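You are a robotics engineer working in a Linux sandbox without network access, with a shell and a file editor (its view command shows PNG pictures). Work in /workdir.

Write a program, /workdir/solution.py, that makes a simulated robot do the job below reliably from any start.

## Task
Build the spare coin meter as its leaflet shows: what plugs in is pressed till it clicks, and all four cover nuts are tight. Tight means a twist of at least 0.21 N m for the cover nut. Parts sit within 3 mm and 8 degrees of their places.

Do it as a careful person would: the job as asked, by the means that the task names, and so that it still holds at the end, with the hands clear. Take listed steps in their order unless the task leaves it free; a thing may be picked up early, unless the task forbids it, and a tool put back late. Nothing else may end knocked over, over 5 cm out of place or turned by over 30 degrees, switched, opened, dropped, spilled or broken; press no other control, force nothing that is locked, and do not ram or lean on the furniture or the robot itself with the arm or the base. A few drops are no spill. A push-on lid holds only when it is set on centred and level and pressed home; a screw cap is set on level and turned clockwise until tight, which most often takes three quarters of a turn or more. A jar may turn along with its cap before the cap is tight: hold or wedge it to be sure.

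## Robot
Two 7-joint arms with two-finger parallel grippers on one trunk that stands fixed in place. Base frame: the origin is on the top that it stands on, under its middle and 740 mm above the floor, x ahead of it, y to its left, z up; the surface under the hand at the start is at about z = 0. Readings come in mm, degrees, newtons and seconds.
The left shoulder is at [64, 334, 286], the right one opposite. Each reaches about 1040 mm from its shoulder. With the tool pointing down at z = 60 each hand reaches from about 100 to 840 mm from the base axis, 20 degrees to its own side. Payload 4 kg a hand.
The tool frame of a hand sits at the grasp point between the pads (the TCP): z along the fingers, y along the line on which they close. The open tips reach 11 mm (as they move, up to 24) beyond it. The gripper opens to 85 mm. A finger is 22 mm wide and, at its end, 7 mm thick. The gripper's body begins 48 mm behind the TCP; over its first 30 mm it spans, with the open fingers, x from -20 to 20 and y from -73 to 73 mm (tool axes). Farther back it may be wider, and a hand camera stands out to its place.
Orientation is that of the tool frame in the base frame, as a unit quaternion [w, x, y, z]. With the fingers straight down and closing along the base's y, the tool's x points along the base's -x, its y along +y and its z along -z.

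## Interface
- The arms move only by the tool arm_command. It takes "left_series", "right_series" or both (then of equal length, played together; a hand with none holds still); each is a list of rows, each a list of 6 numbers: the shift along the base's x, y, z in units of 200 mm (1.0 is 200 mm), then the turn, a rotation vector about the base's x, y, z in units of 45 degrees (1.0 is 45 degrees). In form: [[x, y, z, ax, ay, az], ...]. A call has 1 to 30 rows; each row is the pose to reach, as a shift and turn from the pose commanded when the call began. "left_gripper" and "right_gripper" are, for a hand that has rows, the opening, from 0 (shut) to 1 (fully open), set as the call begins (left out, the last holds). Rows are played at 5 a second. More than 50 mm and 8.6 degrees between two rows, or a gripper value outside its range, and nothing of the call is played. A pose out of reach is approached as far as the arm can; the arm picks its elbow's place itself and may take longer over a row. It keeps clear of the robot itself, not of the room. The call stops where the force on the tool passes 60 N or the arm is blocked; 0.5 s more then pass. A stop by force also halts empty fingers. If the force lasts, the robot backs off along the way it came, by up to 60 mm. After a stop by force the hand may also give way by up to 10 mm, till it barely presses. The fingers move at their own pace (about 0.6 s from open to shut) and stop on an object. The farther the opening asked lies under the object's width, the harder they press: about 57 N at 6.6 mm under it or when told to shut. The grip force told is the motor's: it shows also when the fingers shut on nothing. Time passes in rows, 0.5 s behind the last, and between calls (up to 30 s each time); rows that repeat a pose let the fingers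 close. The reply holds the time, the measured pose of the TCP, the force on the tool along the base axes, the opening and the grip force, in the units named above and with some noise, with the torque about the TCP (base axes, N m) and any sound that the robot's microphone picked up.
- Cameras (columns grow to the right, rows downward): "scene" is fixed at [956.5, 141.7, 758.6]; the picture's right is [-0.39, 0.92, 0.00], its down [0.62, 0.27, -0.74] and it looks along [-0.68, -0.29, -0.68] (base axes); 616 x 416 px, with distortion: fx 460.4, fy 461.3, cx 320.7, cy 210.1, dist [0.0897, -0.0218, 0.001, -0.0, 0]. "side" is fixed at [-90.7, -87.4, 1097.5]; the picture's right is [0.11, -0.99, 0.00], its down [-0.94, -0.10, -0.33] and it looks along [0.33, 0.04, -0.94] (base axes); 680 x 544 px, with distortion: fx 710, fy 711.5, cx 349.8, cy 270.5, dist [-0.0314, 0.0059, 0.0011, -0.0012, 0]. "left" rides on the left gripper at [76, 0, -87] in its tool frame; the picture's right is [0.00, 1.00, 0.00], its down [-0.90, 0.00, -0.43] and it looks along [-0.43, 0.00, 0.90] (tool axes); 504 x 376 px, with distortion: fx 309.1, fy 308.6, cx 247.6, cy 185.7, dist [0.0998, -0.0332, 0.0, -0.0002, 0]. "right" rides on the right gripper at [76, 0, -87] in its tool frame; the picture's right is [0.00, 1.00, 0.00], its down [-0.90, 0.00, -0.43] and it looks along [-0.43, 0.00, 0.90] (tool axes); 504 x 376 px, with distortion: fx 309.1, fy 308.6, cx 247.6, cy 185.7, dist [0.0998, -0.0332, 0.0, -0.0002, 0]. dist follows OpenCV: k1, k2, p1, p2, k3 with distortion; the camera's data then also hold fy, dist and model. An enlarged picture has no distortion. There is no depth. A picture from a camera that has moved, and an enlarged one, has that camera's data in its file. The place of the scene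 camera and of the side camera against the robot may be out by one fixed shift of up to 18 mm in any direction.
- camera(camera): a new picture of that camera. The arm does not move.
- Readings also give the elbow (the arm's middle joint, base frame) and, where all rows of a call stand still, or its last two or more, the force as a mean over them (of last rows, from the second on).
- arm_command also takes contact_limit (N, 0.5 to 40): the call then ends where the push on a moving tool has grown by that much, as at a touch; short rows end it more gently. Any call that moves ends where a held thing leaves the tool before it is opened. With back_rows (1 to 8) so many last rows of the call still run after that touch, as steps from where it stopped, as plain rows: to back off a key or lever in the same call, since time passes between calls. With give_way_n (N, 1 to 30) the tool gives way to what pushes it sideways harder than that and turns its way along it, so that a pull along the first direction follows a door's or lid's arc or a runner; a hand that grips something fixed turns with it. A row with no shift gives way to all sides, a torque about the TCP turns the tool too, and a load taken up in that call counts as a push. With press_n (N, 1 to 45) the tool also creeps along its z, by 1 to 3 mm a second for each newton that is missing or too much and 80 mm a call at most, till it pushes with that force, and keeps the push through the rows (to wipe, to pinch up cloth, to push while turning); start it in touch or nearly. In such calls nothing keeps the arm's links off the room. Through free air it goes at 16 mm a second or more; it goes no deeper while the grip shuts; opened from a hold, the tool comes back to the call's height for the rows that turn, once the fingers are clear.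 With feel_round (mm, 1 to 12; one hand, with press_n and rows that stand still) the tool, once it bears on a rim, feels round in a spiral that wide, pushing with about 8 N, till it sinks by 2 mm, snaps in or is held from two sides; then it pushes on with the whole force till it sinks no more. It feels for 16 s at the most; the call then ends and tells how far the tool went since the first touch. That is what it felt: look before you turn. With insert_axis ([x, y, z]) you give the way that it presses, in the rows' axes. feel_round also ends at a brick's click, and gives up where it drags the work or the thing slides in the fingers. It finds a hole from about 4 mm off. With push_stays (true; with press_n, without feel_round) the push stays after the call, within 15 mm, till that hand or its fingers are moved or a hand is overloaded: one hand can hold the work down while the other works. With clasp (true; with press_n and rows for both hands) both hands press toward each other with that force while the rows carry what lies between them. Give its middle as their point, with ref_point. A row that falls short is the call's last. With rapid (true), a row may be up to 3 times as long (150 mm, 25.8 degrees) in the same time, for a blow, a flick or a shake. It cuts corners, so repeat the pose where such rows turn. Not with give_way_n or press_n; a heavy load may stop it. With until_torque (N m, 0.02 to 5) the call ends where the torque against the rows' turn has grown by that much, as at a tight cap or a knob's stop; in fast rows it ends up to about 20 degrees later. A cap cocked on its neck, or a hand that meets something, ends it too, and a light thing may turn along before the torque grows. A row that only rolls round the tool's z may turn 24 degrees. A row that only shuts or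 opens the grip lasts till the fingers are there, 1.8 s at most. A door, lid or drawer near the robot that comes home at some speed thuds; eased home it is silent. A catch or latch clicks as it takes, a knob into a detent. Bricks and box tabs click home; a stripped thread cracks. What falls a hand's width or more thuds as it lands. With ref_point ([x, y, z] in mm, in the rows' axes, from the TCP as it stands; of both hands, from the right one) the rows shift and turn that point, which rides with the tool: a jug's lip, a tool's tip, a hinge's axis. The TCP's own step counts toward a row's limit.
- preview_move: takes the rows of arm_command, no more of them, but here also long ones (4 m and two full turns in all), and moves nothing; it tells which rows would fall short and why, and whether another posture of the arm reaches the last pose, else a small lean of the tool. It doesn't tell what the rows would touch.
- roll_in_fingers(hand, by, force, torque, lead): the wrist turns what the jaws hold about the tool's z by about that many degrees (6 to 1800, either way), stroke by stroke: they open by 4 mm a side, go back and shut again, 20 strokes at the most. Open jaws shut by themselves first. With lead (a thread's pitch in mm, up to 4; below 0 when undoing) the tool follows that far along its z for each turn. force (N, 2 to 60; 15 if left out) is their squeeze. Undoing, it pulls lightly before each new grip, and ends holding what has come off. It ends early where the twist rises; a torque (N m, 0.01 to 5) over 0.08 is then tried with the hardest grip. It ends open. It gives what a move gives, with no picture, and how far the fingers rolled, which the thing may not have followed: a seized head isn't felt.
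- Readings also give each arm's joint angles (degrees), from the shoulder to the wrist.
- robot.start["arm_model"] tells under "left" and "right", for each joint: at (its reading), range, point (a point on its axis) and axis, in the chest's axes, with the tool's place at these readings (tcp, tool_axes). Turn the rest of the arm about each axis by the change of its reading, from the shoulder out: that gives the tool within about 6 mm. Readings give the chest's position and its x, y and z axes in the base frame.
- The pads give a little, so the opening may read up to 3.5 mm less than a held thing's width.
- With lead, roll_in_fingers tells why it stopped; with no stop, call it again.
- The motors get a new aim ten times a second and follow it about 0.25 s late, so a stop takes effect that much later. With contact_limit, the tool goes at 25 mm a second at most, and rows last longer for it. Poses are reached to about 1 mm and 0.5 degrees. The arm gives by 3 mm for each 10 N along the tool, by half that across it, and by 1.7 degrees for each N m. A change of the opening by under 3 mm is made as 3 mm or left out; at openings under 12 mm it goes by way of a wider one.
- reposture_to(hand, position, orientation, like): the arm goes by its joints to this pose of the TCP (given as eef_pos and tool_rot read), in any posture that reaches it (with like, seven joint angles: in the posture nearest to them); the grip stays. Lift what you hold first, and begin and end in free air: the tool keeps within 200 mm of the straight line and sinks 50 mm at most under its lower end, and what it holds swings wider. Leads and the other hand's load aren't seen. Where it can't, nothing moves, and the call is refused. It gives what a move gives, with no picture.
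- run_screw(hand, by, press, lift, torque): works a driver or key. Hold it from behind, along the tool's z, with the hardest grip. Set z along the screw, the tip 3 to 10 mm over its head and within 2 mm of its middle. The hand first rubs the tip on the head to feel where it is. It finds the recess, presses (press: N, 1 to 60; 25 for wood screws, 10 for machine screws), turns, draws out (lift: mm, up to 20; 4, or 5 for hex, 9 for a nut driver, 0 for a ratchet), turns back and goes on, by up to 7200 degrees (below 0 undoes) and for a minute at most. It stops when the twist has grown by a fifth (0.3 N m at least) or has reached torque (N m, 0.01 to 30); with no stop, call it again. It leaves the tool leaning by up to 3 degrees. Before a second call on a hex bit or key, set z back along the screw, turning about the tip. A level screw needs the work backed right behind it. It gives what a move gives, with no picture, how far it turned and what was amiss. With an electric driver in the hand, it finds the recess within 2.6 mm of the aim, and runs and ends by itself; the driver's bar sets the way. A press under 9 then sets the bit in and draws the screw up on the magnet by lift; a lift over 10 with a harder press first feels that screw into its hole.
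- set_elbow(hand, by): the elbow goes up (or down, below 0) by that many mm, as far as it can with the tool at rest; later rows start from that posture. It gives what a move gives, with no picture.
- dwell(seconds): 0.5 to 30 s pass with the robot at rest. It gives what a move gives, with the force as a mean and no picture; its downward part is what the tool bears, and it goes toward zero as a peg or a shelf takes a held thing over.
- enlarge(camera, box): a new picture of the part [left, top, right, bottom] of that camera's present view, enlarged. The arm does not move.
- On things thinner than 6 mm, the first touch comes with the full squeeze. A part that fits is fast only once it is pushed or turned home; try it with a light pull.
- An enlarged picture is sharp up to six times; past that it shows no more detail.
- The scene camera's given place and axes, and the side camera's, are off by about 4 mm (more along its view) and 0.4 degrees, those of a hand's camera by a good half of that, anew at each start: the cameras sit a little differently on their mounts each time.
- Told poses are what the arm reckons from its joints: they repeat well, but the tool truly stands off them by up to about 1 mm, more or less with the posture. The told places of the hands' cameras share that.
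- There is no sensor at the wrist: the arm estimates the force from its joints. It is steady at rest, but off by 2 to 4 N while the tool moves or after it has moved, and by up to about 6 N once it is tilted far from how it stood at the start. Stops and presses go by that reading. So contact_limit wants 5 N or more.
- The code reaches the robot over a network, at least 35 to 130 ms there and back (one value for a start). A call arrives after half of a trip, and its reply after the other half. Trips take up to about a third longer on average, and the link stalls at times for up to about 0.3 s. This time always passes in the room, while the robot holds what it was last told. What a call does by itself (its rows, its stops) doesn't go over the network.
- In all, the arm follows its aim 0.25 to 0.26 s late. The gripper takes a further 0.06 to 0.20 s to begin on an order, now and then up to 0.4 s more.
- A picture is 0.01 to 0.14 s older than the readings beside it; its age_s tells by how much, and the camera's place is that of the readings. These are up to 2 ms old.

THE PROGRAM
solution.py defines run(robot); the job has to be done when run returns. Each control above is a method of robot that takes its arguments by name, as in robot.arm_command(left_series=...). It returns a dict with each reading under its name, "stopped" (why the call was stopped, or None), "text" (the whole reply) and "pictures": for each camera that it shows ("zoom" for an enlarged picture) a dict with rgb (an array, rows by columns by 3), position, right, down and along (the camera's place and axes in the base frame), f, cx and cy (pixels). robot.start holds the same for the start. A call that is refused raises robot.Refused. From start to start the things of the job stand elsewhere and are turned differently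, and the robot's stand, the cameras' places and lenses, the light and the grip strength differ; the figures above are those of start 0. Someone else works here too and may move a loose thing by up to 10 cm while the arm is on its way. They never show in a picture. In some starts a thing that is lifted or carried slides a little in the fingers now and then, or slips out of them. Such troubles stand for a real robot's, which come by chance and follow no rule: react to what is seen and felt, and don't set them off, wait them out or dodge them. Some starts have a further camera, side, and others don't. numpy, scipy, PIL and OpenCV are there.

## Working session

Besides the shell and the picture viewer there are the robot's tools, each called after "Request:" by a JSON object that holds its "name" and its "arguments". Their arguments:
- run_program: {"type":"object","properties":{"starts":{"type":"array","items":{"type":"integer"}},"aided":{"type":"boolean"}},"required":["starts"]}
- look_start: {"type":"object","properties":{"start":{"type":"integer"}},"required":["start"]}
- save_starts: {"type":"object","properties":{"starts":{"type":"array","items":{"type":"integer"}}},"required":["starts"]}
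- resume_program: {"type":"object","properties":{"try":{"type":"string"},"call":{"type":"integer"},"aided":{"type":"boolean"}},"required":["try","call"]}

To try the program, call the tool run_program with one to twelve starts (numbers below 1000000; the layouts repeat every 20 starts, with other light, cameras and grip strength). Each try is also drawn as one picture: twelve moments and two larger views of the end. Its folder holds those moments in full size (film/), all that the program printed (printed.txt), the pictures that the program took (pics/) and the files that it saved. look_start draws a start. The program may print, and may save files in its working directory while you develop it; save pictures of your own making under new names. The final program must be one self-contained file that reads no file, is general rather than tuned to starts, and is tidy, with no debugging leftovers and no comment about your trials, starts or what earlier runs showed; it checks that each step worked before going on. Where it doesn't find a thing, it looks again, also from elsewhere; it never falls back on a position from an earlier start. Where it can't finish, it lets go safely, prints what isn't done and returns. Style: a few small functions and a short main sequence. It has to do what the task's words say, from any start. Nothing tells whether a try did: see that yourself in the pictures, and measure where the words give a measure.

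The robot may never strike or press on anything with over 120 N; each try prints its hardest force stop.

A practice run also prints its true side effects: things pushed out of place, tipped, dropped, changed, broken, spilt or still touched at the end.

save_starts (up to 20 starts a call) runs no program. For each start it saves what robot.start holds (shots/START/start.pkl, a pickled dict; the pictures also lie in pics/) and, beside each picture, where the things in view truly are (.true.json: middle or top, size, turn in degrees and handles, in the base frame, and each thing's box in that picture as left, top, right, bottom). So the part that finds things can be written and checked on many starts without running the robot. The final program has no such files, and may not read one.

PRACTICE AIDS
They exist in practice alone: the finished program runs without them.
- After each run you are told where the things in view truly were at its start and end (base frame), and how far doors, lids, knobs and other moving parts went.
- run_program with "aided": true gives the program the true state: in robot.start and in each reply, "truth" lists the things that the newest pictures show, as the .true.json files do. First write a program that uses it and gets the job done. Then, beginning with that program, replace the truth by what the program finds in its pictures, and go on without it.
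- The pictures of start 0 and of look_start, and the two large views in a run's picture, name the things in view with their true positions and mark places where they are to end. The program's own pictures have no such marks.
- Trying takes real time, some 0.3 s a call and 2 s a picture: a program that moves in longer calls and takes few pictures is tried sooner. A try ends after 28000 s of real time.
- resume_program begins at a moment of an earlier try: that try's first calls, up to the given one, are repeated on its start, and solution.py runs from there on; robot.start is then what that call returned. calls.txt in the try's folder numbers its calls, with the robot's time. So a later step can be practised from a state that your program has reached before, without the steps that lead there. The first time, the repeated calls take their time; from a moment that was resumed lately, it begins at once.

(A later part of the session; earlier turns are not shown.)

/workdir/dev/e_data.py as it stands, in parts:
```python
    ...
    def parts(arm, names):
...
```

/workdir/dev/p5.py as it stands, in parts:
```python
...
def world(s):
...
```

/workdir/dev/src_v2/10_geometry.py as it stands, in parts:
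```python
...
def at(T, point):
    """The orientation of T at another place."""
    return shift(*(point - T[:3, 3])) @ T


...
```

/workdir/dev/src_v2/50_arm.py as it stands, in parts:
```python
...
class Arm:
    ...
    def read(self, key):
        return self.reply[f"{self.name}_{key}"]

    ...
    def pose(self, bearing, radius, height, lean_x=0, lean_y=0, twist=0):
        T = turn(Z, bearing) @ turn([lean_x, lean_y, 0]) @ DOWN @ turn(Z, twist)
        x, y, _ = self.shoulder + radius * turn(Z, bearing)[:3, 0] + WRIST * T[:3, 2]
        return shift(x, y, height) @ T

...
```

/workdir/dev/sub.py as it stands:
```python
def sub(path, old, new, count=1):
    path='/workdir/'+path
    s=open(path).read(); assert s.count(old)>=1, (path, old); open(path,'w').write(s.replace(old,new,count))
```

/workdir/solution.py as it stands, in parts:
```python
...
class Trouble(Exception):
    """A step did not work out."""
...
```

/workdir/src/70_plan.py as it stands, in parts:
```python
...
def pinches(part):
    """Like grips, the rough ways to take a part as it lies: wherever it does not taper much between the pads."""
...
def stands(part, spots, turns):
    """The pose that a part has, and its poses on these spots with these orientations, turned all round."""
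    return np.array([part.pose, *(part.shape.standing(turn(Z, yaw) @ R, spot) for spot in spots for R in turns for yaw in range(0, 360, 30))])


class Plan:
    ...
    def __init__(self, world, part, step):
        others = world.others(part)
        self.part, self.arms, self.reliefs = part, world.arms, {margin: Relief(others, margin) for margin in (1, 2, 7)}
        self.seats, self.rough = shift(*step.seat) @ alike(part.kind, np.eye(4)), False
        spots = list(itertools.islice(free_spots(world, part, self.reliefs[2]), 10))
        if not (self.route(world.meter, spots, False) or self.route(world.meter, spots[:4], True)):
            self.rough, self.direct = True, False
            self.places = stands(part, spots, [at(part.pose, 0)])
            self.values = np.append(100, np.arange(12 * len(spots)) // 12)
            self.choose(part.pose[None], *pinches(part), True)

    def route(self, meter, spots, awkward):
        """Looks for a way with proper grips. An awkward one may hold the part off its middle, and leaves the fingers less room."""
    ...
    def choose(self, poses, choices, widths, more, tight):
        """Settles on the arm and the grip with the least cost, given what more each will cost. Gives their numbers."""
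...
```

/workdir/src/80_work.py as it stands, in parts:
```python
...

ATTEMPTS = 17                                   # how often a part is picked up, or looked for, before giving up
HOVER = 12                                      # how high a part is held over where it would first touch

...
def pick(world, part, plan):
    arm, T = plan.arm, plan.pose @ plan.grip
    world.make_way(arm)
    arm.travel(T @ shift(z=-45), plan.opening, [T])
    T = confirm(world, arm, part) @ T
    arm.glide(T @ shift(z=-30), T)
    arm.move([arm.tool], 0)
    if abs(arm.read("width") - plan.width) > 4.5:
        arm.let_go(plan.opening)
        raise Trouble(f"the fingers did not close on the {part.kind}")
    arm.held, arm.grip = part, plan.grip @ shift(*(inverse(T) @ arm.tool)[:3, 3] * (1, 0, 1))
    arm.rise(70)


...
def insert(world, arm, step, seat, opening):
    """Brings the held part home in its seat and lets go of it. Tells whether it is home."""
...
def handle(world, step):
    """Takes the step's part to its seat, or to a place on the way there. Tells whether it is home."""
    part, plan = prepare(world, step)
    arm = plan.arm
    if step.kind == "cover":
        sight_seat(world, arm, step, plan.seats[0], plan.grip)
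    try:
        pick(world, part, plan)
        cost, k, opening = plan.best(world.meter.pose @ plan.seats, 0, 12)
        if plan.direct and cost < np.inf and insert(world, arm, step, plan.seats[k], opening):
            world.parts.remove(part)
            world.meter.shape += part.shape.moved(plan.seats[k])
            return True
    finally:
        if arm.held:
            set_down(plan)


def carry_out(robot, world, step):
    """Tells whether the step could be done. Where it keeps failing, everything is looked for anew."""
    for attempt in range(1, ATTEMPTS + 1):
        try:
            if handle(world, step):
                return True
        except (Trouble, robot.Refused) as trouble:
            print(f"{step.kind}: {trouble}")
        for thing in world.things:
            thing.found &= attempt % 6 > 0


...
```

```bash
cd /workdir && cat src/40_vision.py; cat dev/e_log.py dev/e_opt.py; cat dev/lg.sh dev/mkstate.py
```

```text
# ---------------------------------------------------------------- seeing

class View:
    """An undistorted picture, its camera's pose, and what of the hand stands in front of it."""

    def __init__(self, picture, pose, blind=Shape(), tool=None):
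        self.pose, self.blind, self.tool = pose, blind, tool
        self.f, self.centre = picture["f"], np.array([picture["cx"], picture["cy"]])
        self.rgb = picture["rgb"]
        self.size = np.array(self.rgb.shape[1::-1])

    def from_tool(self):
        """The same view, in the frame of the tool that took it."""
        view = copy.copy(self)
        view.pose, view.blind = inverse(self.tool) @ self.pose, self.blind.moved(inverse(self.tool))
        return view

    def slopes(self):
        fine, broad = (cv2.GaussianBlur(self.rgb.astype(np.float32), (0, 0), blur) for blur in (0.9, 5))
        return [cv2.Sobel(fine, -1, *order, scale=1 / 8) / (broad + 25) for order in ((1, 0), (0, 1))]

    @property
    def eye(self):
        return self.pose[:3, 3]

    def project(self, points):
        """Pixels of the points, and the pixels per mm there."""
        p = (points - self.eye) @ self.pose[:3, :3]
        scale = self.f / np.maximum(p[..., 2], 1)
        return p[..., :2] * scale[..., None] + self.centre, scale

    def sees(self, points, others):
        pixels = self.project(points)[0]
        seen = ((pixels > 3) & (pixels < self.size - 4)).all(1)
        if seen.any():
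            seen[seen] = ~(self.blind + others).hides(points[seen], self.eye)
        return seen

    def in_sight(self, pixels, z, others):
        """At which of these pixels nothing hides the level z."""
        rays = ((pixels - self.centre) / self.f) @ self.pose[:3, :2].T + self.pose[:3, 2]
        points = self.eye + rays * (z - self.eye[2]) / rays[..., 2:]
        return ~(self.blind + others).hides(points.reshape(-1, 3), self.eye).reshape(points.shape[:-1])

    def uncovered(self, shape):
        """The mask of the pixels that neither the hand nor this shape takes up."""
        mask = np.ones(self.size[::-1], np.uint8)
        for corners in self.project((self.blind + shape).corners())[0]:
            cv2.fillConvexPoly(mask, cv2.convexHull(np.rint(corners).astype(np.int32)), 0)
        return cv2.erode(mask, disc(3))

    def match(self, points, tangents, reach):
        """For each point of an edge: the picture's edge nearby, as a direction, a distance along it and a weight."""
        pixels, scale = self.project(points)
        along = unit(self.project(points + tangents)[0] - pixels)
        across = along[:, ::-1] * (1, -1)
        span = int(reach * scale.mean() + 2.5)
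        steps = np.arange(-span, span + 1)
        grid = (pixels[:, None] + steps[:, None] * across[:, None]).astype(np.float32)
        gx, gy = (cv2.remap(g, grid, None, cv2.INTER_LINEAR) for g in self.slopes)
        crossing, running = (np.linalg.norm(gx * d[:, :1, None] + gy * d[:, 1:, None], axis=2) for d in (across, along))
        before, here, after = crossing[:, :-2], crossing[:, 1:-1], crossing[:, 2:]
        strength = np.maximum(here - 2.5 * running[:, 1:-1], 0) * (here >= before) * (here > after)
        offset = (steps[1:-1] + 0.5 * (after - before) / np.maximum(2 * here - before - after, 1e-6) * (strength > 0))
        offset = offset / scale[:, None]
        weight = strength ** 2 / (strength ** 2 + 0.015 ** 2)
        best = np.argmax(weight * strength ** 0.15 * np.exp(-2 * (offset / (reach + 1 / scale.mean())) ** 2), 1)
        rows = np.arange(len(points))
        direction = unit(np.cross(tangents, points - self.eye))
        direction *= np.sign(((direction @ self.pose[:3, :2]) * across).sum(1, keepdims=True))
        return direction, offset[rows, best], weight[rows, best]

    def ways(self, points, tangents):
        """Which of 12 directions the edges take in the picture."""
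        return np.rint(heading(self.project(points + tangents)[0] - self.project(points)[0]) / 15).astype(int) % 12

    def edge_maps(self, pixel):
        """How clearly an edge runs through each place, for 12 directions, in pixels of the given size."""
        gx, gy = self.slopes
        xx, xy, yy = ((a * b).sum(2) for a, b in ((gx, gx), (gx, gy), (gy, gy)))
        maps = []
        for a in np.radians(np.arange(12) * 15):
            running = xx * np.cos(a) ** 2 + xy * np.sin(2 * a) + yy * np.sin(a) ** 2
            strength = np.maximum(np.sqrt(np.abs(xx + yy - running)) - 2.5 * np.sqrt(np.abs(running)), 0)
            clear = cv2.blur((strength ** 2 / (strength ** 2 + 0.015 ** 2)).astype(np.float32), (2, 2))
            clear = cv2.GaussianBlur(cv2.dilate(clear, disc(pixel / 2)), (0, 0), 0.3 * pixel)
            maps.append(cv2.resize(clear, None, fx=1 / pixel, fy=1 / pixel, interpolation=cv2.INTER_AREA))
        return np.array(maps)


PLAN = np.stack(np.meshgrid(np.arange(-90, 690, 1.5), np.arange(690, -600, -1.5), [0]), -1)[:, :, 0]


def from_above(views, z, covering=ROBOT, ground=None):
    """One view from straight above, put together as if everything lay at the height z (over the ground), and where it shows anything."""
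    points = PLAN + Z * (z + ground.under(PLAN)[..., None] if ground else z)
    layers = []
    for view in views:
        pixels = view.project(points)[0].astype(np.float32)
        shown = cv2.remap(view.uncovered(covering), pixels, None, cv2.INTER_NEAREST) > 0
        if ground:
            rays = view.eye - points[shown]
            shown[shown] = np.all([ground.gaps(points[shown] + rays * rise / rays[:, 2:]) > 0 for rise in (8, 16, 26, 38)], 0)
        layers.append(np.where(shown[..., None], cv2.remap(view.rgb, pixels, None, cv2.INTER_LINEAR), np.int16(999)))
    layers = np.sort(layers, 0)
    count = (layers[..., :1] < 999).sum(0, keepdims=True)
    median = sum(np.take_along_axis(layers, k, 0)[0] for k in (np.maximum(count - 1, 0) // 2, count // 2)) / 2
    picture = dict(rgb=np.minimum(median, 255).astype(np.uint8), f=1e7 / 1.5, cx=0, cy=0)
    return View(picture, shift(*PLAN[0, 0] + 1e7 * Z) @ turn(X, 180)), count[0, ..., 0] > 0


def visible_edges(shape, T, view, others):
    """The shape cut down to the edges that this view can show."""
    placed = shape.moved(T)
    points, tangents, keep = placed.outline(view.eye)
    keep[keep] = view.sees(points, placed + others) & (angle(tangents, points - view.eye) % 165 > 15)
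    return Shape(edges=shape.edges[keep], kinds=shape.kinds[keep])


def edge_equations(edges, T, view, reach):
    """Weighted equations for the small move of the shape (turn about its origin, shift) that the view asks for."""
    points, tangents, _ = edges.moved(T).outline(view.eye)
    if len(points) == 0:
        return np.zeros((0, 6)), np.zeros(0), np.zeros(0)
    direction, offset, weight = view.match(points, tangents, reach)
    tolerance = max(0.4 * reach, 0.8 / view.project(T[:3, 3])[1])
    weight = weight / (1 + (offset / tolerance) ** 4)
    return np.hstack([np.cross(points - T[:3, 3], direction) * np.pi / 180, direction]), offset, weight


def nudge(T, step):
    return at(turn(step[:3]) @ T, T[:3, 3] + step[3:])


Fit = collections.namedtuple("Fit", "pose share count")


def fit(shape, T, views, others, reaches, stiffness=(0,) * 6):
    """Moves the shape onto the edges in the views. Gives its pose, the share of its edges found, and their number."""
    moved, stiffness = np.zeros(6), np.diag(stiffness)
    for reach in reaches:
        seen = [visible_edges(shape, T, view, others) for view in views]
        for _ in range(3):
            J, offset, weight = map(np.concatenate, zip(*(edge_equations(e, T, v, reach) for e, v in zip(seen, views))))
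            step = np.linalg.solve((J.T * weight) @ J + stiffness + 0.2 * np.eye(6), J.T @ (weight * offset) - stiffness @ moved)
            T, moved = nudge(T, step), moved + step
    return Fit(T, weight.sum() / (len(weight) + 10), len(weight))


def lattice(span, cell):
    return np.stack(np.meshgrid(*(np.arange(-(s // cell), s // cell + 1) * cell for s in span)), -1).reshape(-1, 3)


def capture(shape, T, views, others, span, cell):
    """Shifts the shape, within the span, to where most of its edges lie on edges of the views."""
    moves, score = lattice(span, cell), 0
    for view in views:
        points, tangents, _ = visible_edges(shape, T, view, others).moved(T).outline(view.eye)
        if len(points):
            every, pixel = 1 + len(points) // 300, cell * view.project(points)[1].mean()
            maps = view.edge_maps(pixel)
            u, v = np.clip((view.project(points[::every] + moves[:, None])[0] + 0.5) / pixel, 0, np.array(maps.shape[:0:-1]) - 1).astype(int).T
            score = score + every * maps[view.ways(points, tangents)[::every, None], v, u].sum(0)
    return shift(*moves[np.argmax(score - 1e-3 * np.linalg.norm(moves, axis=1))]) @ T


def sphere(count):
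    """Directions spread evenly over a sphere."""
    z = 1 - (2 * np.arange(count) + 1) / count
    a = np.arange(count) * np.pi * (3 - 5 ** 0.5)
    return np.stack([np.sqrt(1 - z * z) * np.cos(a), np.sqrt(1 - z * z) * np.sin(a), z], 1)


SIGHTS = np.vstack([Z, sphere(250)])


@functools.cache
def aspect(shape, sight):
    """Some points and tangents of the edges that show from far off in one of the SIGHTS."""
    eye = shape.middle + 2000 * SIGHTS[sight]
    points, tangents, _ = shape.outline(eye)
    shown = ~shape.hides(points, eye) & (angle(tangents, SIGHTS[sight]) % 165 > 15)
    every = 1 + len(shape.edges) // 400
    return points[shown][::every], tangents[shown][::every]


def search(shape, turns, foot, span, views, cell, count, others=Shape()):
    """The likeliest poses of the shape with one of these orientations, standing within the span of that place."""
    moves, tables, middle = lattice(span, cell), [], foot + shape.middle[2] * Z
    for view in views:
        centre, scale = view.project(middle)
        lookup = np.rint((view.project(middle + moves)[0] - centre) / (scale * cell)).astype(int)
        u, v = np.abs(lookup).max(0)
        maps = 100 * view.edge_maps(scale * cell) - 45
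        maps *= view.in_sight((np.dstack(np.indices(maps.shape[1:])[::-1]) + 0.5) * scale * cell, middle[2], others)
        maps = np.pad(maps, ((0, 0), (v, v), (u, u))).astype(np.int16)
        windows = np.lib.stride_tricks.sliding_window_view(maps, (2 * v + 1, 2 * u + 1), (1, 2))
        tables.append((view, scale * cell, windows, (lookup + (u, v)) @ (1, 2 * u + 1)))
    found = []
    for R in turns:
        T, score = shape.standing(R, foot), 0
        for view, pixel, windows, lookup in tables:
            points, tangents = aspect(shape, np.argmax(SIGHTS @ ((view.eye - middle) @ R[:3, :3])))
            points, tangents = carry(T, points), carry(R, tangents)
            u, v = np.clip((view.project(points)[0] + 0.5) / pixel, 0, np.array(windows.shape[2:0:-1]) - 1).astype(int).T
            score = score + windows[view.ways(points, tangents), v, u].sum(0, dtype=np.int16).ravel()[lookup].astype(int)
        found.append((score.max(), shift(*moves[score.argmax()]) @ T))
    best = []
    for _, T in sorted(found, key=lambda pair: -pair[0]):
        if all(distance > 6 or degrees > 25 for distance, degrees in (mismatch(T, other) for other in best)):
            best.append(T)
        if len(best) == count:
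            break
    return best


@functools.cache
def tumbles(kind):
    """The orientations in which a part may lie, bar those that look the same."""
    if kind in ONE_WAY:
        ups = [(up, 360, 5) for up in (Z, *sphere(400)[:45])]
    elif kind in ROUND:
        ups = [(Z, 1, 1), (-Z, 1, 1), *((turn(Y, tilt)[:3, 2], 360, 12) for tilt in range(15, 180, 15))]
    else:
        ups = [(Z, 180, 4), (-Z, 180, 4), (X, 360, 6), (Y, 360, 6), *((up, 360, 12) for up in sphere(110) if up[0] > 0)]
    return [turn(Z, yaw) @ swing(up + 1e-6, Z) for up, whole, step in ups for yaw in range(0, whole, step)]


def merit(found):
    """How well a fit is borne out; a part seldom lies upside down."""
    return (found.share - 0.3 - 0.03 * (found.pose[2, 2] < -0.5)) * found.count


def locate(kind, place, views, others, guesses=()):
    """The best fit of a small part that lies somehow on top of whatever is near this place."""
    shape, body, relief = SHAPES[kind], shift(*HOLDS[kind][0]), Relief(others, 0)
    ground = np.minimum(relief.under(place + lattice((20, 20, 0), 2)), CEILING)
    starts, best = list(guesses), Fit(np.eye(4), 0, 1e6)
    for z in np.arange(ground.min() + 2, ground.max() + 8, 16):
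        starts += search(shape, tumbles(kind), np.append(place[:2], z), (22, 22, 8), views, 2, 6, others)
    while True:
        fits = [fit(shape, capture(shape, T, views, others, (4, 4, 4), 1), views, others, (2, 1.2, 0.8)) for T in starts]
        resting = [f for f in fits if relief.gaps(carry(f.pose, shape.middle)) > -2 and relief.gap(carry(f.pose, shape.edges[:, 0])) < 9]
        found = max([best, *resting], key=merit)
        if merit(found) < merit(best) + 5:
            return best
        best, starts = found, [found.pose @ body @ turn(X, a) @ inverse(body) for a in (0, 90, 180, 270)]


def relocate(shape, pose, views, others, stiffness):
    """The best fit of a large thing that lies about at this pose, or has been pushed aside from it."""
    turns = [turn(Z, yaw) @ at(pose, 0) for yaw in range(-12, 13, 2)]
    foot = np.append(carry(pose, shape.middle)[:2], carry(pose, shape.edges[:, 0])[:, 2].min())
    starts = [capture(shape, T, views, others, (8, 8, 5), 1.2) for T in (pose, *search(shape, turns, foot, (60, 60, 0), views, 3, 1))]
    return max((fit(shape, T, views, others, (3, 2, 1.2, 0.8), stiffness) for T in starts), key=lambda found: found.share)


def best_views(views, shape, T, count):
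    points = carry(T, shape.edges[::10, 0])
    return sorted(views, key=lambda view: angle(view.eye - T[:3, 3], Z) / 300 - view.sees(points, Shape()).mean())[:count]


def blur(picture, mm):
    return cv2.GaussianBlur(picture.astype(np.float32), (0, 0), mm / 1.5)


def clues(rgb, shown, ground):
    """For a view from above: the kinds of small parts that look alike, how large they show, and where something looks like them."""
    logs = np.log(rgb + np.float32(10))
    red, green, blue = (logs - np.median(logs[shown & (ground == 0)], 0)).transpose(2, 0, 1)
    light, redness, warmth = (red + green + blue) / 3, red - green, (red + green) / 2 - blue
    plain = (np.abs(warmth) < 0.25) & (redness > -0.25)
    flat = cv2.morphologyEx(np.where(shown, ground, 99), cv2.MORPH_GRADIENT, disc(4)) < 10
    grain = blur(np.abs(blur(light, 1) - blur(light, 3)) * flat * plain, 3)
    contrast = light - blur(light * shown, 20) / (blur(shown, 20) + 1e-3)
    return [(("timer",), 8, warmth < -0.4),
            (("cap",), 8, (redness > 0.8) & (light > -0.9)),
            (("relay", "sensor", "nut"), 8, np.clip(warmth / 0.15 - 0.8, 0, 1) * (redness > -0.1) * (redness < warmth)),
            (("display",), 8, (light < -0.7) & (redness > -0.06) & (grain < 0.08)),
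            (("chute", "mouthpiece"), 11, np.clip(grain / 0.07 - 0.3, 0, 1)),
            (("fuse",), 6, plain * np.clip(contrast / 0.4 - 0.3, 0, 1) * np.clip(light / 0.3 + 0.3, 0, 1))]


# ================= development hooks
import pickle, time, traceback, os
np.set_printoptions(precision=1, suppress=True, linewidth=200)
NAMES = {'spare meter case': 'case', 'circuit board': 'board', 'meter cover': 'cover', 'timer module': 'timer', 'relay': 'relay', 'meter fuse': 'fuse', 'display module': 'display', 'coin sensor': 'sensor', 'coin chute': 'chute', 'token box': 'token box', 'cover nut': 'nut', 'coin mouthpiece': 'mouthpiece', 'start button cap': 'cap'}
class D: t = 0; n = 0; calls = 0; fits = []; truth = {}; world = None; t0 = time.time(); first = None; k = 0
def opt(k, d): return globals().get(k, d)
def say(*a): print(f'[{D.t:6.0f} c{D.calls} r{time.time() - D.t0:.0f}]', *a, flush=True)
class Spy:
    def __init__(self, robot): self._r = robot; self.start = robot.start; self.Refused = robot.Refused; self.note(robot.start)
    def complete(self):
        r = self._r
        if 'right_eef_pos' not in self.start: self.start = r.dwell(seconds=0.5)
        self.start = dict(self.start, pictures={h: (self.start.get('pictures') or {}).get(h) or r.camera(camera=h)['pictures'][h] for h in ('left', 'right')})
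        return self
    def note(self, r):
        D.t = r.get('time_s', D.t)
        seen = {}
        for x in r.get('truth') or []:
            if x['name'] in NAMES: seen.setdefault(NAMES[x['name']], []).append(x)
        D.truth.update(seen)
    def __getattr__(self, name):
        f = getattr(self._r, name)
        def g(**k):
            D.calls += 1
            try: r = f(**k)
            except self.Refused as e:
                say('   REFUSED', name, e); raise
            self.note(r)
            if name == 'preview_move' and 'fall short' in r['text']: say('   preview', r['text'][:200], [a.read('joint angles') for a in D.world.arms if a.name + '_series' in k])
            if name in ('arm_command', 'roll_in_fingers', 'reposture_to'):
                h = k.get('hand') or ('left' if 'left_series' in k else 'right')
                extra = [l[:260] for l in r['text'].split('\n') if not l.startswith(('left_', 'right_', 'chest', 'time_s', 'truth')) and l.strip()]
                extra = [l for l in extra if 'joints allow' not in l and 'stops so far' not in l]
                opts = {a: b for a, b in k.items() if a in ('press_n', 'feel_round', 'by')}
                if extra or opts or name != 'arm_command' or k.get(h + '_gripper') == 0:
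                    say('   ', name[:4], h[0], opts or '', np.array(r[h + '_eef_pos']), 'F', r[h + '_contact_force'], 'w', r[h + '_width'], r[h + '_grasp_force'], extra)
            return r
        return g
def terr(kind, T):
    c = carry(T, SHAPES[kind].middle)
    if kind not in D.truth: return ''
    x = min(D.truth[kind], key=lambda x: length(c - x['centre']))
    return f"err {c - x['centre']} tilt {angle(T[:3, 2], Z):.0f}/{x['tilt']} yaw {heading(T[:3, 0]):.1f}/{x['yaw']}"
def plain(o):
    if isinstance(o, Shape): return dict(frames=o.frames, sizes=o.sizes, edges=o.edges.astype('f4'), kinds=o.kinds.astype('f4'))
    if isinstance(o, View): return dict(jpg=cv2.imencode('.jpg', o.rgb, [1, 96])[1], f=o.f, cx=o.centre[0], cy=o.centre[1], pose=o.pose, tool=o.tool, blind=plain(o.blind))
def dump(tag, pose=None, **more):
    if not D.fits: return ''
    shape, T, views, others, found = D.fits[-1] if pose is None else min(D.fits, key=lambda f: np.abs(f[4].pose - pose).sum() - 1e-3 * f[4].share)
    D.k += 1
    with open('fits.pkl', 'ab') as f:
        pickle.dump(dict(k=D.k, tag=tag, t=D.t, shape=plain(shape), T=T, views=[plain(v) for v in views], others=plain(others), pose=found.pose, share=found.share, count=found.count, **more), f)
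    D.fits = []
    return f'#{D.k} share {found.share:.2f} n {found.count} v{len(views)}'
_fit = fit
def fit(shape, T, views, others, *a):
    found = _fit(shape, T, views, others, *a); D.fits.append((shape, T, list(views), others, found)); return found
def change(A, B): return f'{(B - A)[:3, 3]} {rotation_vector(B @ inverse(A))}'
def hook(owner, name):
    def deco(w):
        f = getattr(owner, name) if owner else globals()[name]
        def g(*a, **k): return w(f, *a, **k)
        setattr(owner, name, g) if owner else globals().__setitem__(name, g)
    return deco
@hook(Arm, 'calibrate')
def _(f, arm):
    f(arm); say('calibrate', arm.name, arm.mount[:3, 3], dump('calib'))
@hook(World, 'find_large')
def _(f, w, thing, views):
    D.fits = []; f(w, thing, views); say('large', thing.kind, thing.middle, terr(thing.kind, thing.pose), dump('large ' + thing.kind, thing.pose))
@hook(World, 'identify')
def _(f, w, parts, place, least):
    D.fits = []; r = f(w, parts, place, least)
    if r: t = next(p for p in parts if p.found); say('identify', t.kind, t.middle, f'tilt {angle(t.pose[:3, 2], Z):.0f}', terr(t.kind, t.pose), dump('identify ' + t.kind, t.pose, foot=place))
    else: say('identify NOTHING', [p.kind for p in parts], place, dump('nothing', max(D.fits, key=lambda f: f[4].share)[4].pose, foot=place) if D.fits else 'no views')
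    return r
@hook(World, 'examine')
def _(f, w, thing, arm):
    D.fits = []; T = thing.pose
    try: f(w, thing, arm)
    finally: say('examine', thing.kind, arm.name, change(T, thing.pose), terr(thing.kind, thing.pose), dump('examine ' + thing.kind, thing.pose, before=T))
@hook(None, 'confirm')
def _(f, w, arm, part):
    D.fits = []
    try: return f(w, arm, part)
    finally: say('confirm', part.kind, change(part.pose, D.fits[-1][4].pose) if D.fits else '', dump('confirm ' + part.kind, before=part.pose))
@hook(None, 'check_hold')
def _(f, arm):
    D.fits = []; G = arm.grip
    try: return f(arm)
    finally:
        M = inverse(arm.grip) @ G
        say('hold', change(np.eye(4), M), [round(float(x[4].share), 2) for x in D.fits], terr(arm.held.kind, arm.tool @ inverse(arm.grip)), dump('hold ' + arm.held.kind, M, before=np.eye(4)))
@hook(None, 'sight')
def _(f, w, arm, step, views):
    D.fits = []; T = w.meter.pose
    try: return f(w, arm, step, views)
    finally: say('sight', change(T @ shift(*step.seat), w.meter.pose @ shift(*step.seat)), dump('sight ' + step.kind, before=T))
@hook(None, 'pick')
def _(f, w, part, plan):
    T = plan.pose @ plan.grip
    say('PICK', part.kind, plan.arm.name, T[:3, 3], f'direct {plan.direct} lean {angle(T[:3, 2], -Z):.0f} cost {plan.cost:.1f} width {plan.width} opening {plan.opening:.0f} strain {plan.arm.strain(T):.1f}')
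    return f(w, part, plan)
@hook(None, 'press')
def _(f, arm, step, goal, feel):
    if step.kind in opt('WEAK', ()): step = step._replace(push=12)
    r = f(arm, step, goal, feel); say('PRESS', step.kind, f'feel {feel} proud {r:.1f}', change(goal, arm.tool @ inverse(arm.grip)), arm.heard); return r
@hook(None, 'push_home')
def _(f, arm, part):
    r = f(arm, part); say('PUSH_HOME', part.kind, r); return r
@hook(None, 'tighten')
def _(f, arm):
    if opt('QUICK', 0):
        arm.held = None; arm.take(arm.robot.roll_in_fingers(hand=arm.name, by=QUICK, torque=NUT_TORQUE, lead=NUT_PITCH)); say('keys', [k for k in arm.reply if not k.startswith(('left', 'right'))]); return True
    r = f(arm); say('TIGHTEN', r); return r
@hook(Arm, 'move')
def _(f, arm, poses, width=None, **o):
    if arm.held and len(poses) > 2:
        for d in opt('DROP', []):
            if d[0] == arm.held.kind and d[1] >= 0:
                d[1] -= 1
                if d[1] < 0:
                    k = max(1, int(len(poses) * min(1, d[2]))); f(arm, poses[:k]); poses = poses[k - 1:]; say('INJECTED DROP', arm.held.kind, arm.held.middle)
                    for g in (1, 0): arm.robot.arm_command(**{arm.name + '_series': [[0] * 6] * 3, arm.name + '_gripper': g})
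                break
    return f(arm, poses, width, **o)
@hook(Arm, 'settle')
def _(f, arm, T, tries=4):
    f(arm, T, tries)
    if tries > 1 or mismatch(arm.tool, T)[0] > 3: say('    settled', change(T, arm.tool), arm.read('joint angles'))
@hook(Arm, 'let_go')
def _(f, arm, opening):
    p = arm.held; T = arm.tool; f(arm, opening); say('LET GO', f'opening {opening:.0f} lean {angle(T[:3, 2], -Z):.0f}', (p.kind, p.middle) if p else '')
def freeze(w):
    th = lambda t: (t.kind, t.pose, t.found, t.seen_by and t.seen_by.name, plain(t.shape) if t.kind == 'case' else None)
    return dict(calls=D.calls, steps=len(w.parts), meter=th(w.meter), bench=list(map(th, w.bench)), parts=list(map(th, w.parts)), arms=[(a.mount, a.offsets, a.out_of_reach) for a in w.arms])
def thaw(w, s):
    def th(kind, pose, found, by, shape):
        t = Thing(kind, pose); t.found, t.seen_by = found, {a.name: a for a in w.arms}.get(by)
        if shape: t.shape = Shape(**shape)
        return t
    w.meter, w.bench, w.parts = th(*s['meter']), [th(*x) for x in s['bench']], [th(*x) for x in s['parts']]
    for a, x in zip(w.arms, s['arms']):
        a.mount, a.offsets, a.out_of_reach = x; a.room = Relief(ROBOT + w.bench[-1].body, 15, CEILING)
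    D.calls = s['calls']
@hook(None, 'handle')
def _(f, w, step):
    with open('states.pkl', 'ab') as fo: pickle.dump(freeze(w), fo)
    say('=====', step.kind, len(STEPS) - len(w.parts))
    if len(STEPS) - len(w.parts) >= opt('STOP', 99) or D.t > opt('LIMIT', 5000): raise KeyboardInterrupt
    r = f(w, step)
    if r and step.kind == 'nut' and opt('QUICK', 0): w.meter.shape.edges[-len(SHAPES['nut'].edges):, 0, 2] += 5
    return r
@hook(World, '__init__')
def _(f, w, robot):
    f(w, robot); D.world = w
    if 'STATE' in globals(): thaw(w, STATE)
    if 'DROPS' in globals():
        g = np.random.default_rng(int(abs(sum(robot.start['left_eef_pos'])) * 10))
        globals()['DROP'] = [[k, 1, round(g.uniform(0.3, 1.2), 2)] for k in g.choice(DROPS[1], DROPS[0], replace=False)]; say('DROP plan', DROP)
_run = run
def run(robot):
    try: _run(Spy(robot).complete())
    except KeyboardInterrupt: say('stopped early')
    say('END')
LIMIT=7000
#!/bin/bash
# short log of a run
grep -a "stopped:\|^[a-zA-Z]\|REFUSED\|preview\|NOTHING\|PICK\|PRESS\|PUSH\|DROP\|TIGHT\|large\|thud\|END\|early\|${2:-zzz}" /workdir/runs/$1/printed.txt | sed 's/ width.*//; s/ c[0-9]* r[0-9]*\]/]/; s/  */ /g' | cut -c1-${3:-150}
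# usage: mkstate.py RUN index_or_call  -> writes dev/e_opt.py with STATE; prints call
import sys,pickle,base64
run=sys.argv[1]; S=[]
with open(f'/workdir/runs/{run}/states.pkl','rb') as f:
    try:
        while 1: S.append(pickle.load(f))
    except EOFError: pass
if len(sys.argv)<3: print([(s['calls'],15-s['steps']) for s in S]); sys.exit()
s=[s for s in S if s['calls']==int(sys.argv[2])][0]
import zlib
open('/workdir/dev/e_opt.py','w').write(f"import base64,zlib\nSTATE=pickle.loads(zlib.decompress(base64.b64decode({base64.b64encode(zlib.compress(pickle.dumps(s)))!r})))\n"+'\n'.join(sys.argv[3:])+'\n')
```

```bash
cd /workdir && python3 - <<'EOF'
exec(open('/workdir/dev/sub.py').read())
sub('src/80_work.py','''    if abs(arm.read("width") - plan.width) > 4.5:
''','''    if not (2 if plan.rough else plan.width - 4.5) < arm.read("width") < plan.width + 4.5:
''')
sub('src/70_plan.py','''        if not (self.route(world.meter, spots, False) or self.route(world.meter, spots[:4], True)):
            self.rough, self.direct = True, False
            self.places = stands(part, spots, [at(part.pose, 0)])
            self.values = np.append(100, np.arange(12 * len(spots)) // 12)
            self.choose(part.pose[None], *pinches(part), True)
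''','''        if not (self.route(world.meter, spots, False) or self.route(world.meter, spots[:4], True)) and (choices := pinches(part)):
            self.rough, self.direct = True, False
            self.places = stands(part, spots, [at(part.pose, 0)])
            self.values = np.append(100, np.arange(12 * len(spots)) // 12)
            self.choose(part.pose[None], *choices, True)
''')
EOF
cat dev/p5.py; cat dev/par.sh; python3 dev/mkstate.py 030_start113; ls runs | tail; dev/lg.sh 030_start113 | tail -40
```

```text
# offline planner
exec(open('/workdir/dev/dv.py').read())
W={**pickle.load(open('/workdir/dev/worldB0.pkl','rb')),**pickle.load(open('/workdir/dev/worldB1.pkl','rb'))}
class NoRobot: start={'pictures':{'left':None,'right':None}}
def world(s):
    bench,meter,loose,t=W[s]; w=World(NoRobot()); arms={a.name:a for a in w.arms}
    w.bench=[Thing(*b) for b in bench]; w.meter.note(meter)
    for k,T,n in loose: next(p for p in w.parts if p.kind==k and not p.found).note(T,arms.get(n))
    for x in t:
        k=NAMES[x['name']]; want=[p for p in w.parts if p.kind==k and not p.found]
        if want and min(length(th.middle-x['centre']) for th in w.parts if th.found)>10:
            R_=swing(Z,np.array([-.98,-.21,0])) if k=='fuse' else turn(Z,x['yaw'])
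            want[0].note(shift(*x['centre'])@R_@shift(*-SHAPES[k].middle))
    for th in w.parts:
        if th.kind=='token box' and th.pose[2,3]<6 and th.pose[2,2]>.99: th.pose[2,3]=8
    return w
def simulate(w,part,step,tt):
    line=''
    for k in range(5):
        t0=time.time(); p=Plan(w,part,step)
        if p.rough: line+=f' AWK{p.cost:.0f}'
        tt.append(time.time()-t0)
        if p.cost==np.inf: return line+' !!NOGRIP'
        a=p.arm; a.grip=p.grip; T=p.pose@p.grip
        line+=f' {a.name[0].upper()}{angle(T[:3,2],-Z):.0f}'+(f'[{p.opening-p.width:.0f}]' if p.opening-p.width<12 else '')+(f'(s{a.strain(T):.0f})' if a.strain(T)>2.5 else '')
        c,k,o=p.best(w.meter.pose@p.seats,0,12)
        if p.direct and c<np.inf: return line+(f'>[{o-p.width:.0f}]' if o-p.width<12 else '')+(f'>(c{c:.0f})' if c>5 else '')
        c,k,o=p.best(p.places,np.minimum(p.values,200),66); part.note(p.places[k],a)
        line+=f'>{angle((part.pose@p.grip)[:3,2],-Z):.0f}'+('(back)' if k==0 else '')
    return line+' !!LOOP'
if __name__=='__main__':
  for s in STARTS[int(sys.argv[1])::2][:int(sys.argv[2])]:
    w=world(s); line=f'{s%20}:'; tt=[]
    for step in STEPS:
        part=min((th for th in w.parts if th.kind==step.kind),key=lambda th:length(th.middle-w.meter.middle))
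        line+=' '+step.kind[:3]+simulate(w,part,step,tt)
        w.parts.remove(part); w.meter.shape+=part.shape.moved(shift(*step.seat))
    print(line,np.round([np.mean(tt),max(tt)],1),flush=True)
#!/bin/bash
export OMP_NUM_THREADS=1 OPENBLAS_NUM_THREADS=1
f=$1; shift
python3 $f 0 "$@" > /tmp/a.txt 2>&1 & python3 $f 1 "$@" > /tmp/b.txt 2>&1; wait; cat /tmp/a.txt /tmp/b.txt
[(0, 0), (297, 1), (351, 2), (381, 2), (417, 3), (432, 3), (469, 4), (485, 4), (523, 5), (539, 5), (566, 5), (591, 5), (665, 5), (677, 5), (689, 5), (854, 5), (866, 5), (878, 5), (890, 5), (902, 5), (914, 5), (1085, 5), (1097, 5), (1109, 5), (1121, 5)]
024_start3
025_start0
025_start12
026_start0
027_start0
028_start0
029_start4
029_start7
030_start102
030_start113
[ 360] PICK board right [ 418.4 -200.2 48.2] direct True lean 0 cost 3.9
[ 395] PRESS board feel 0 proud 0.3 [-0.1 -0.5 0.3] [ 0.2 -0.6 -0.4] 
[ 442] PICK timer left [ 247.5 -245. 44.2] direct True lean 1 cost 3.6
[ 473] PRESS timer feel 0 proud -1.4 [-0.8 0.6 -1.4] [-0.3 -0.5 0.3] heard: snap
[ 501] PICK relay right [ 207.2 -130.5 43. ] direct False lean 30 cost 16.8
[ 542] PICK relay right [ 434.1 -435.6 35.1] direct True lean 0 cost 3.3
[ 573] PRESS relay feel 0 proud -0.7 [-0.9 -1.5 -0.7] [0.1 0. 0.2] heard: snap
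[ 576] PICK display right [ 235.4 -387.7 33. ] direct False lean 31 cost 19.1
[ 619] PICK display right [ 433.7 -435.7 31.9] direct True lean 0 cost 6.2
[ 654] PRESS display feel 0 proud -1.2 [-0.5 0.5 -1.2] [ 0.6 0.4 -0.1] heard: snap
[ 657] PICK fuse right [ 385.7 -305.4 37.4] direct False lean 41 cost 22.7
[ 698] PICK fuse right [ 374.9 -227. 42.7] direct True lean 0 cost 8.0
[ 728] PRESS fuse feel 0 proud -5.1 [-0.6 0.7 -5.1] [0.8 0.5 1.4] heard: snap
[ 732] PICK sensor right [ 452.9 -335.8 36.2] direct False lean 11 cost 25.3
[ 771] PICK sensor right [419.6 -29.6 27.2] direct False lean 30 cost 15.6
[ 804] preview right hand would fall short: row 2 (row 2: joint 6, 7 at its end (1 is at the shoulder); short by 35.0 mm and 0.0 degrees; another post
[ 829] PICK sensor right [ 392.1 -226.1 44.2] direct True lean 0 cost 2.9
sensor: the sensor slipped out of the fingers
sensor: there is no way to take hold of the sensor
sensor: there is no way to take hold of the sensor
sensor: there is no way to take hold of the sensor
[ 1031] large case [267.1 -2.9 33. ] #61 share 0.47 n 8502 v4
[ 1031] large token box [ 312.9 -207.1 25.5] #62 share 0.60 n 2627 v4
[ 1031] large cover [353.6 261.4 30.1] #63 share 0.58 n 1858 v4
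sensor: there is no way to take hold of the sensor
sensor: there is no way to take hold of the sensor
sensor: there is no way to take hold of the sensor
sensor: there is no way to take hold of the sensor
sensor: there is no way to take hold of the sensor
sensor: there is no way to take hold of the sensor
[ 1448] large case [267. -2.8 32.9] #77 share 0.48 n 8498 v4
[ 1448] large token box [ 313.1 -207.2 25.8] #78 share 0.61 n 2490 v4
[ 1448] large cover [352.9 261.5 30. ] #79 share 0.54 n 1865 v4
sensor: there is no way to take hold of the sensor
sensor: there is no way to take hold of the sensor
sensor: there is no way to take hold of the sensor
sensor: there is no way to take hold of the sensor
sensor: there is no way to take hold of the sensor
Not done: sensor, chute, token box, cover, nut, nut, nut, nut, mouthpiece, cap
[ 1817] END
```

```bash
cd /workdir && python3 - <<'EOF'
exec(open('/workdir/dev/sub.py').read())
sub('src/80_work.py','''ATTEMPTS = 17                                   # how often a part is picked up, or looked for, before giving up
''','''ATTEMPTS = 24                                   # how often a part is picked up, or looked for, before giving up
''')
sub('src/80_work.py','''    """Takes the step's part to its seat, or to a place on the way there. Tells whether it is home."""
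''','''    """Takes the step's part to its seat, or to a place on the way there. Tells whether it is home."""
''')
sub('src/80_work.py','''        if plan.direct and cost < np.inf and insert(world, arm, step, plan.seats[k], opening):
            world.parts.remove(part)
''','''        if plan.direct and cost < np.inf:
            if not insert(world, arm, step, plan.seats[k], opening):
                raise Trouble(f"the {part.kind} did not go home")
            world.parts.remove(part)
''')
sub('src/80_work.py','''    for attempt in range(1, ATTEMPTS + 1):
        try:
            if handle(world, step):
                return True
        except (Trouble, robot.Refused) as trouble:
            print(f"{step.kind}: {trouble}")
        for thing in world.things:
            thing.found &= attempt % 6 > 0
''','''    troubles = 0
    for _ in range(ATTEMPTS):
        try:
            if handle(world, step):
                return True
        except (Trouble, robot.Refused) as trouble:
            print(f"{step.kind}: {trouble}")
            troubles += 1
            for thing in world.things:
                thing.found &= troubles % 5 > 0
''')
EOF
sed -i "s/direct {plan.direct} lean/{\"ROUGH \" * plan.rough}direct {plan.direct} lean/" dev/e_log.py && grep -n "ROUGH" dev/e_log.py
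python3 dev/mkstate.py 030_start113 665 "STOP=6" "LIMIT=1700" && ./mk.sh dev/e_log.py dev/e_opt.py && python3 -c "import ast;ast.parse(open('solution.py').read())" && grep -a -n "c59\|c6[0-6]" runs/030_start113/printed.txt | cut -c1-200 | tail -32; sed -n '660,668p' runs/030_start113/calls.txt | cut -c1-150
```

```text
104:    say('PICK', part.kind, plan.arm.name, T[:3, 3], f'{"ROUGH " * plan.rough}direct {plan.direct} lean {angle(T[:3, 2], -Z):.0f} cost {plan.cost:.1f} width {plan.width} opening {plan.opening:.0f} strain {plan.arm.strain(T):.1f}')
131:[   847 c591 r1123]     arm_ r  [ 287.8 -113.6  129.8] F [-1.6, 2.2, -0.2] w 0.0 36.0 ['stopped in row 6 (right hand): the held thing left the tool; the commanded pose is now the measured one']
133:[   847 c591 r1123] ===== sensor 5
134:[   916 c665 r1208] identify sensor [ 343.5 -124.4   12.4] tilt 90  #58 share 0.58 n 402 v3
136:[   916 c665 r1217] ===== sensor 5
660 910.1 s arm_command
661 910.1 s enlarge
662 910.2 s preview_move
663 915.4 s arm_command
664 916.2 s arm_command
665 916.2 s enlarge
666 933.4 s preview_move
667 934.6 s arm_command
668 935.4 s arm_command
```

Request:
{"name": "resume_program", "arguments": {"try": "030_start113", "call": 665}}

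```text
start 113: the program crashed; ended at 1012 s after 52 calls; force stops 0; side effects: none; picture: runs/031_start113/film.png
truly, at the start (base frame, mm): spare meter case middle [266.0, -3.0, 34.0], turned -92.0 degrees; circuit board middle [404.0, -202.0, 43.0], turned 96.0 degrees; coin chute middle [411.0, -362.0, 28.0], turned -90.0 degrees; token box middle [312.0, -208.0, 29.0], turned -90.0 degrees; meter cover middle [353.0, 260.0, 32.0], turned -90.0 degrees; relay middle [212.0, -147.0, 21.0], turned 98.0 degrees; timer module middle [247.0, -245.0, 24.0], turned -90.0 degrees; display module middle [228.0, -398.0, 20.0], turned 146.0 degrees; meter fuse middle [372.0, -322.0, 18.0], turned 52.0 degrees; coin sensor middle [460.0, -338.0, 17.0], turned -107.0 degrees; cover nut middle [202.0, 286.0, 16.0], turned 72.0 degrees; cover nut middle [96.0, 239.0, 7.0], turned 115.0 degrees; cover nut middle [200.0, 237.0, 16.0], turned -52.0 degrees; cover nut middle [150.0, 197.0, 9.0], turned -174.0 degrees; start button cap middle [124.0, -277.0, 8.0], turned 146.0 degrees; coin mouthpiece middle [193.0, -312.0, 18.0], turned -176.0 degrees
truly, at the end (base frame, mm): spare meter case middle [266.0, -3.0, 34.0], turned -92.0 degrees; circuit board middle [317.0, -6.0, 40.0], turned -92.0 degrees; coin chute middle [411.0, -362.0, 28.0], turned -90.0 degrees; token box middle [312.0, -208.0, 29.0], turned -90.0 degrees; meter cover middle [353.0, 260.0, 32.0], turned -90.0 degrees; relay middle [302.0, 43.0, 33.0], turned -91.0 degrees; timer module middle [300.0, -53.0, 33.0], turned -92.0 degrees; display module middle [349.0, -6.0, 33.0], turned 89.0 degrees; meter fuse middle [346.0, 42.0, 32.0], turned -39.0 degrees; coin sensor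 middle [421.0, -56.0, 13.0], turned 170.0 degrees; cover nut middle [202.0, 286.0, 16.0], turned 72.0 degrees; cover nut middle [96.0, 239.0, 7.0], turned 115.0 degrees; cover nut middle [200.0, 237.0, 16.0], turned -52.0 degrees; cover nut middle [150.0, 197.0, 9.0], turned -174.0 degrees; start button cap middle [124.0, -277.0, 8.0], turned 146.0 degrees; coin mouthpiece middle [193.0, -312.0, 18.0], turned -176.0 degrees
[   916 c665 r895] ===== sensor 5
[   930 c677 r916] examine sensor right [ 0.1  0.1 -0.2] [-0.2  0.2  0.6]  #1 share 0.56 n 440 v3
[   930 c677 r929] PICK sensor right [ 343.5 -124.1   31.8] ROUGH direct False lean 0 cost 3.1 width 30 opening 45 strain 0.3
[   959 c682 r953] confirm sensor [-0.2 -0.8  0. ] [-0. -0.  0.] #2 share 0.60 n 70 v1
[   964 c684 r958]     arm_ r  [ 343.7 -124.8   32.5] F [1.5, 0.1, 3.9] w 29.2 44.7 []
[   974 c690 r971]     arm_ r {'press_n': 8} [ 420.4 -105.2   32.7] F [-3.9, -1.0, 7.8] w 29.2 44.7 []
[   978 c692 r974] LET GO opening 45 lean 0 ('sensor', array([ 420.3, -105.4,   12.3]))
[   978 c692 r974] ===== sensor 5
[   988 c705 r987] examine sensor right [1.1 0.8 0.3] [0.5 0.  1.5]  #3 share 0.61 n 407 v3
[   988 c705 r995] PICK sensor right [ 421.7 -104.4   29.3] ROUGH direct False lean 0 cost 2.9 width 30 opening 45 strain 0.4
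[  1006 c710 r1009] confirm sensor [-0.1 -0.5  0. ] [-0. -0. -0.] #4 share 0.71 n 160 v1
[  1009 c712 r1012]     arm_ r  [ 421.2 -104.9   29.2] F [-1.4, 1.0, 0.5] w 29.2 44.8 []
[  1012 c715 r1017]     arm_ r  [ 434.8 -105.1  120.4] F [-1.5, 0.4, 0.4] w 0.0 36.2 ['heard: thud', 'stopped in row 5 (right hand): the held thing left the tool; the commanded pose is now the measured one']
Traceback (most recent call last):
  File "solution.py", line 1650, in run
    try: _run(Spy(robot).complete())
         ~~~~^^^^^^^^^^^^^^^^^^^^^^^
  File "solution.py", line 1479, in run
    while world.parts and carry_out(robot, world, STEPS[-len(world.parts)]):
                          ~~~~~~~~~^^^^^^^^^^^^^^^^^^^^^^^^^^^^^^^^^^^^^^^^
  File "solution.py", line 1468, in carry_out
    if handle(world, step):
       ~~~~~~^^^^^^^^^^^^^
  File "solution.py", line 1549, in g
    def g(*a, **k): return w(f, *a, **k)
                           ~^^^^^^^^^^^^
  File "solution.py", line 1638, in _
    r = f(w, step)
  File "solution.py", line 1460, in handle
    set_down(plan)
    ~~~~~~~~^^^^^^
  File "solution.py", line 1321, in set_down
    values[length(plan.places[:, :3, 3] - plan.places[k, :3, 3]) < 30] = np.inf
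    ~~~~~~^^^^^^^^^^^^^^^^^^^^^^^^^^^^^^^^^^^^^^^^^^^^^^^^^^^^^^^^^^^^
OverflowError: cannot convert float infinity to integer
```

```bash
cd /workdir && python3 - <<'EOF'
exec(open('/workdir/dev/sub.py').read())
sub('src/70_plan.py','''np.append(100, np.arange(12 * len(spots)) // 12)''','''np.append(100.0, np.arange(12 * len(spots)) // 12)''')
EOF
cat dev/dv.py; python3 dev/mkstate.py 031_start113; cat dev/p6.py
```

```text
import sys,glob,pickle,time
for f in sorted(glob.glob('/workdir/src/*.py')):
    exec(compile(open(f).read(),f,'exec'))
np.set_printoptions(precision=2,suppress=True,linewidth=160)
def draw(view,shape,T,others=None,sc=1,col=(255,0,255),im=None):
    if im is None: im=cv2.resize((255*(view.rgb[:,:,::-1]/255.)**0.7).astype('u1'),None,fx=sc,fy=sc,interpolation=cv2.INTER_CUBIC)
    e=visible_edges(shape,T,view,others or Shape())
    p,t,_=e.moved(T).outline(view.eye)
    for u in view.project(p)[0]:
        u=(u+.5)*sc-.5
        cv2.circle(im,(int(round(u[0]*8)),int(round(u[1]*8))),8,col,-1,cv2.LINE_AA,3)
    return im
def grid(ims,nc):
    ims=list(ims); ims+=[ims[0]*0]*(-len(ims)%nc)
    return np.vstack([np.hstack(ims[i:i+nc]) for i in range(0,len(ims),nc)])
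def rect(view,T,z,xr,yr,s,g=10):
    U,V=np.meshgrid(np.arange(xr[0],xr[1],1/s),np.arange(yr[1],yr[0],-1/s))
    px=view.project(carry(T,np.stack([U,V,U*0+z],-1)))[0].astype('f4')
    im=cv2.remap(view.rgb,px,None,cv2.INTER_CUBIC)
    im=(255*(im/255.)**0.7).astype('u1')[:,:,::-1].copy()
    ov=im.copy()
    for u in range(int(np.ceil(xr[0]/g)*g),int(xr[1]),g): cv2.line(ov,(int((u-xr[0])*s),0),(int((u-xr[0])*s),5000),(0,255,255),1)
    for v in range(int(np.ceil(yr[0]/g)*g),int(yr[1]),g): cv2.line(ov,(0,int((yr[1]-v)*s)),(5000,int((yr[1]-v)*s)),(0,255,255),1)
    im=cv2.addWeighted(im,.75,ov,.25,0)
    for u in range(int(np.ceil(xr[0]/g/2)*g*2),int(xr[1]),2*g): cv2.putText(im,str(u),(int((u-xr[0])*s),12),0,.4,(0,0,255))
    for v in range(int(np.ceil(yr[0]/g/2)*g*2),int(yr[1]),2*g): cv2.putText(im,str(v),(0,int((yr[1]-v)*s)),0,.4,(0,0,255))
    return im
def fixed(p):
    K=np.array([[p['f'],0,p['cx']],[0,p['fy'],p['cy']],[0,0,1]]); K2=K.copy(); K2[1,1]=p['f']
    q=dict(p); q['rgb']=cv2.undistort(p['rgb'],K,p['dist'],None,K2)
    return View(q,np.eye(4),Shape())
NAMES = {'spare meter case': 'case', 'circuit board': 'board', 'meter cover': 'cover', 'timer module': 'timer', 'relay': 'relay', 'meter fuse': 'fuse', 'display module': 'display', 'coin sensor': 'sensor', 'coin chute': 'chute', 'token box': 'token box', 'cover nut': 'nut', 'coin mouthpiece': 'mouthpiece', 'start button cap': 'cap'}
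def mkview(p):
    if 'rgb' not in p: p=dict(p,rgb=cv2.imdecode(p['png'],1))
    told=np.vstack([np.transpose([p[key] for key in ("right", "down", "along", "position")]), (0, 0, 0, 1)])
    w=round(p['width'])
    v=View(p,told@p['mount'],(fingers(w)+palm(w)).moved(p['tool']),told@inverse(CAMERA)); v.hand=p['hand']
    return v
def load(s):
    f=sorted(glob.glob(f'/workdir/runs/*_start{s}/data.pkl'))[-1]
    truth,log=pickle.load(open(f,'rb'))
    D={}; M={**pickle.load(open('/workdir/dev/mounts0.pkl','rb')),**pickle.load(open('/workdir/dev/mounts1.pkl','rb'))}; mounts={h:M[s,h] for h in ('left','right')}
    for k,p in log: D.setdefault(k,[]).append(dict(p,mount=mounts[p['hand']]))
    return truth,D
def bgr(v,g=0.7): return (255*(v.rgb[:,:,::-1]/255.)**g).astype('u1')
STARTS=[60,41,42,43,44,45,46,67,48,49,50,51,52,53,54,55,56,57,58,59]
def unplain(o):
    if 'jpg' in o: return View(dict(o,rgb=cv2.imdecode(o['jpg'],1)),o['pose'],Shape(**o['blind']),o['tool'])
    return Shape(**{k:np.asarray(v,float) for k,v in o.items()})
def fits(run,pick=lambda r:True):
    out=[]
    with open(f'/workdir/runs/{run}/fits.pkl','rb') as f:
        try:
            while 1:
                r=pickle.load(f)
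                if pick(r): out.append(dict(r,run=run,shape=unplain(r['shape']),others=unplain(r['others']),views=[unplain(v) for v in r['views']]))
        except (EOFError,pickle.UnpicklingError): pass
    return out
def label(im,t): cv2.putText(im,t,(4,14),0,.5,(0,255,255),1,cv2.LINE_AA); return im
[(665, 5), (692, 5)]
import sys; half=int(sys.argv[1]); pick_=sys.argv[2:]; sys.argv[1]='x'
exec(open('/workdir/dev/mj.py').read())
D=pickle.load(open('dev/drops.pkl','rb'))
ids=[int(x) for x in pick_[1:]] or range(int(pick_[0]))
for i in list(ids)[half::2]:
    s,n,P,f=D[i]; w,part,step=stage(s,n); part.note(P); tt=[]
    c=carry(inverse(w.meter.pose),part.middle); where='IN' if max(abs(c[0])-100,abs(c[1])-110)<0 else 'BY' if max(abs(c[0])-100,abs(c[1])-110)<35 else 'out'
    print(i,s%20,step.kind,where,c.round(),f'tilt {angle(P[:3,2],Z):.0f}',simulate(w,part,step,tt),f'{sum(tt):.0f}s',flush=True)
```

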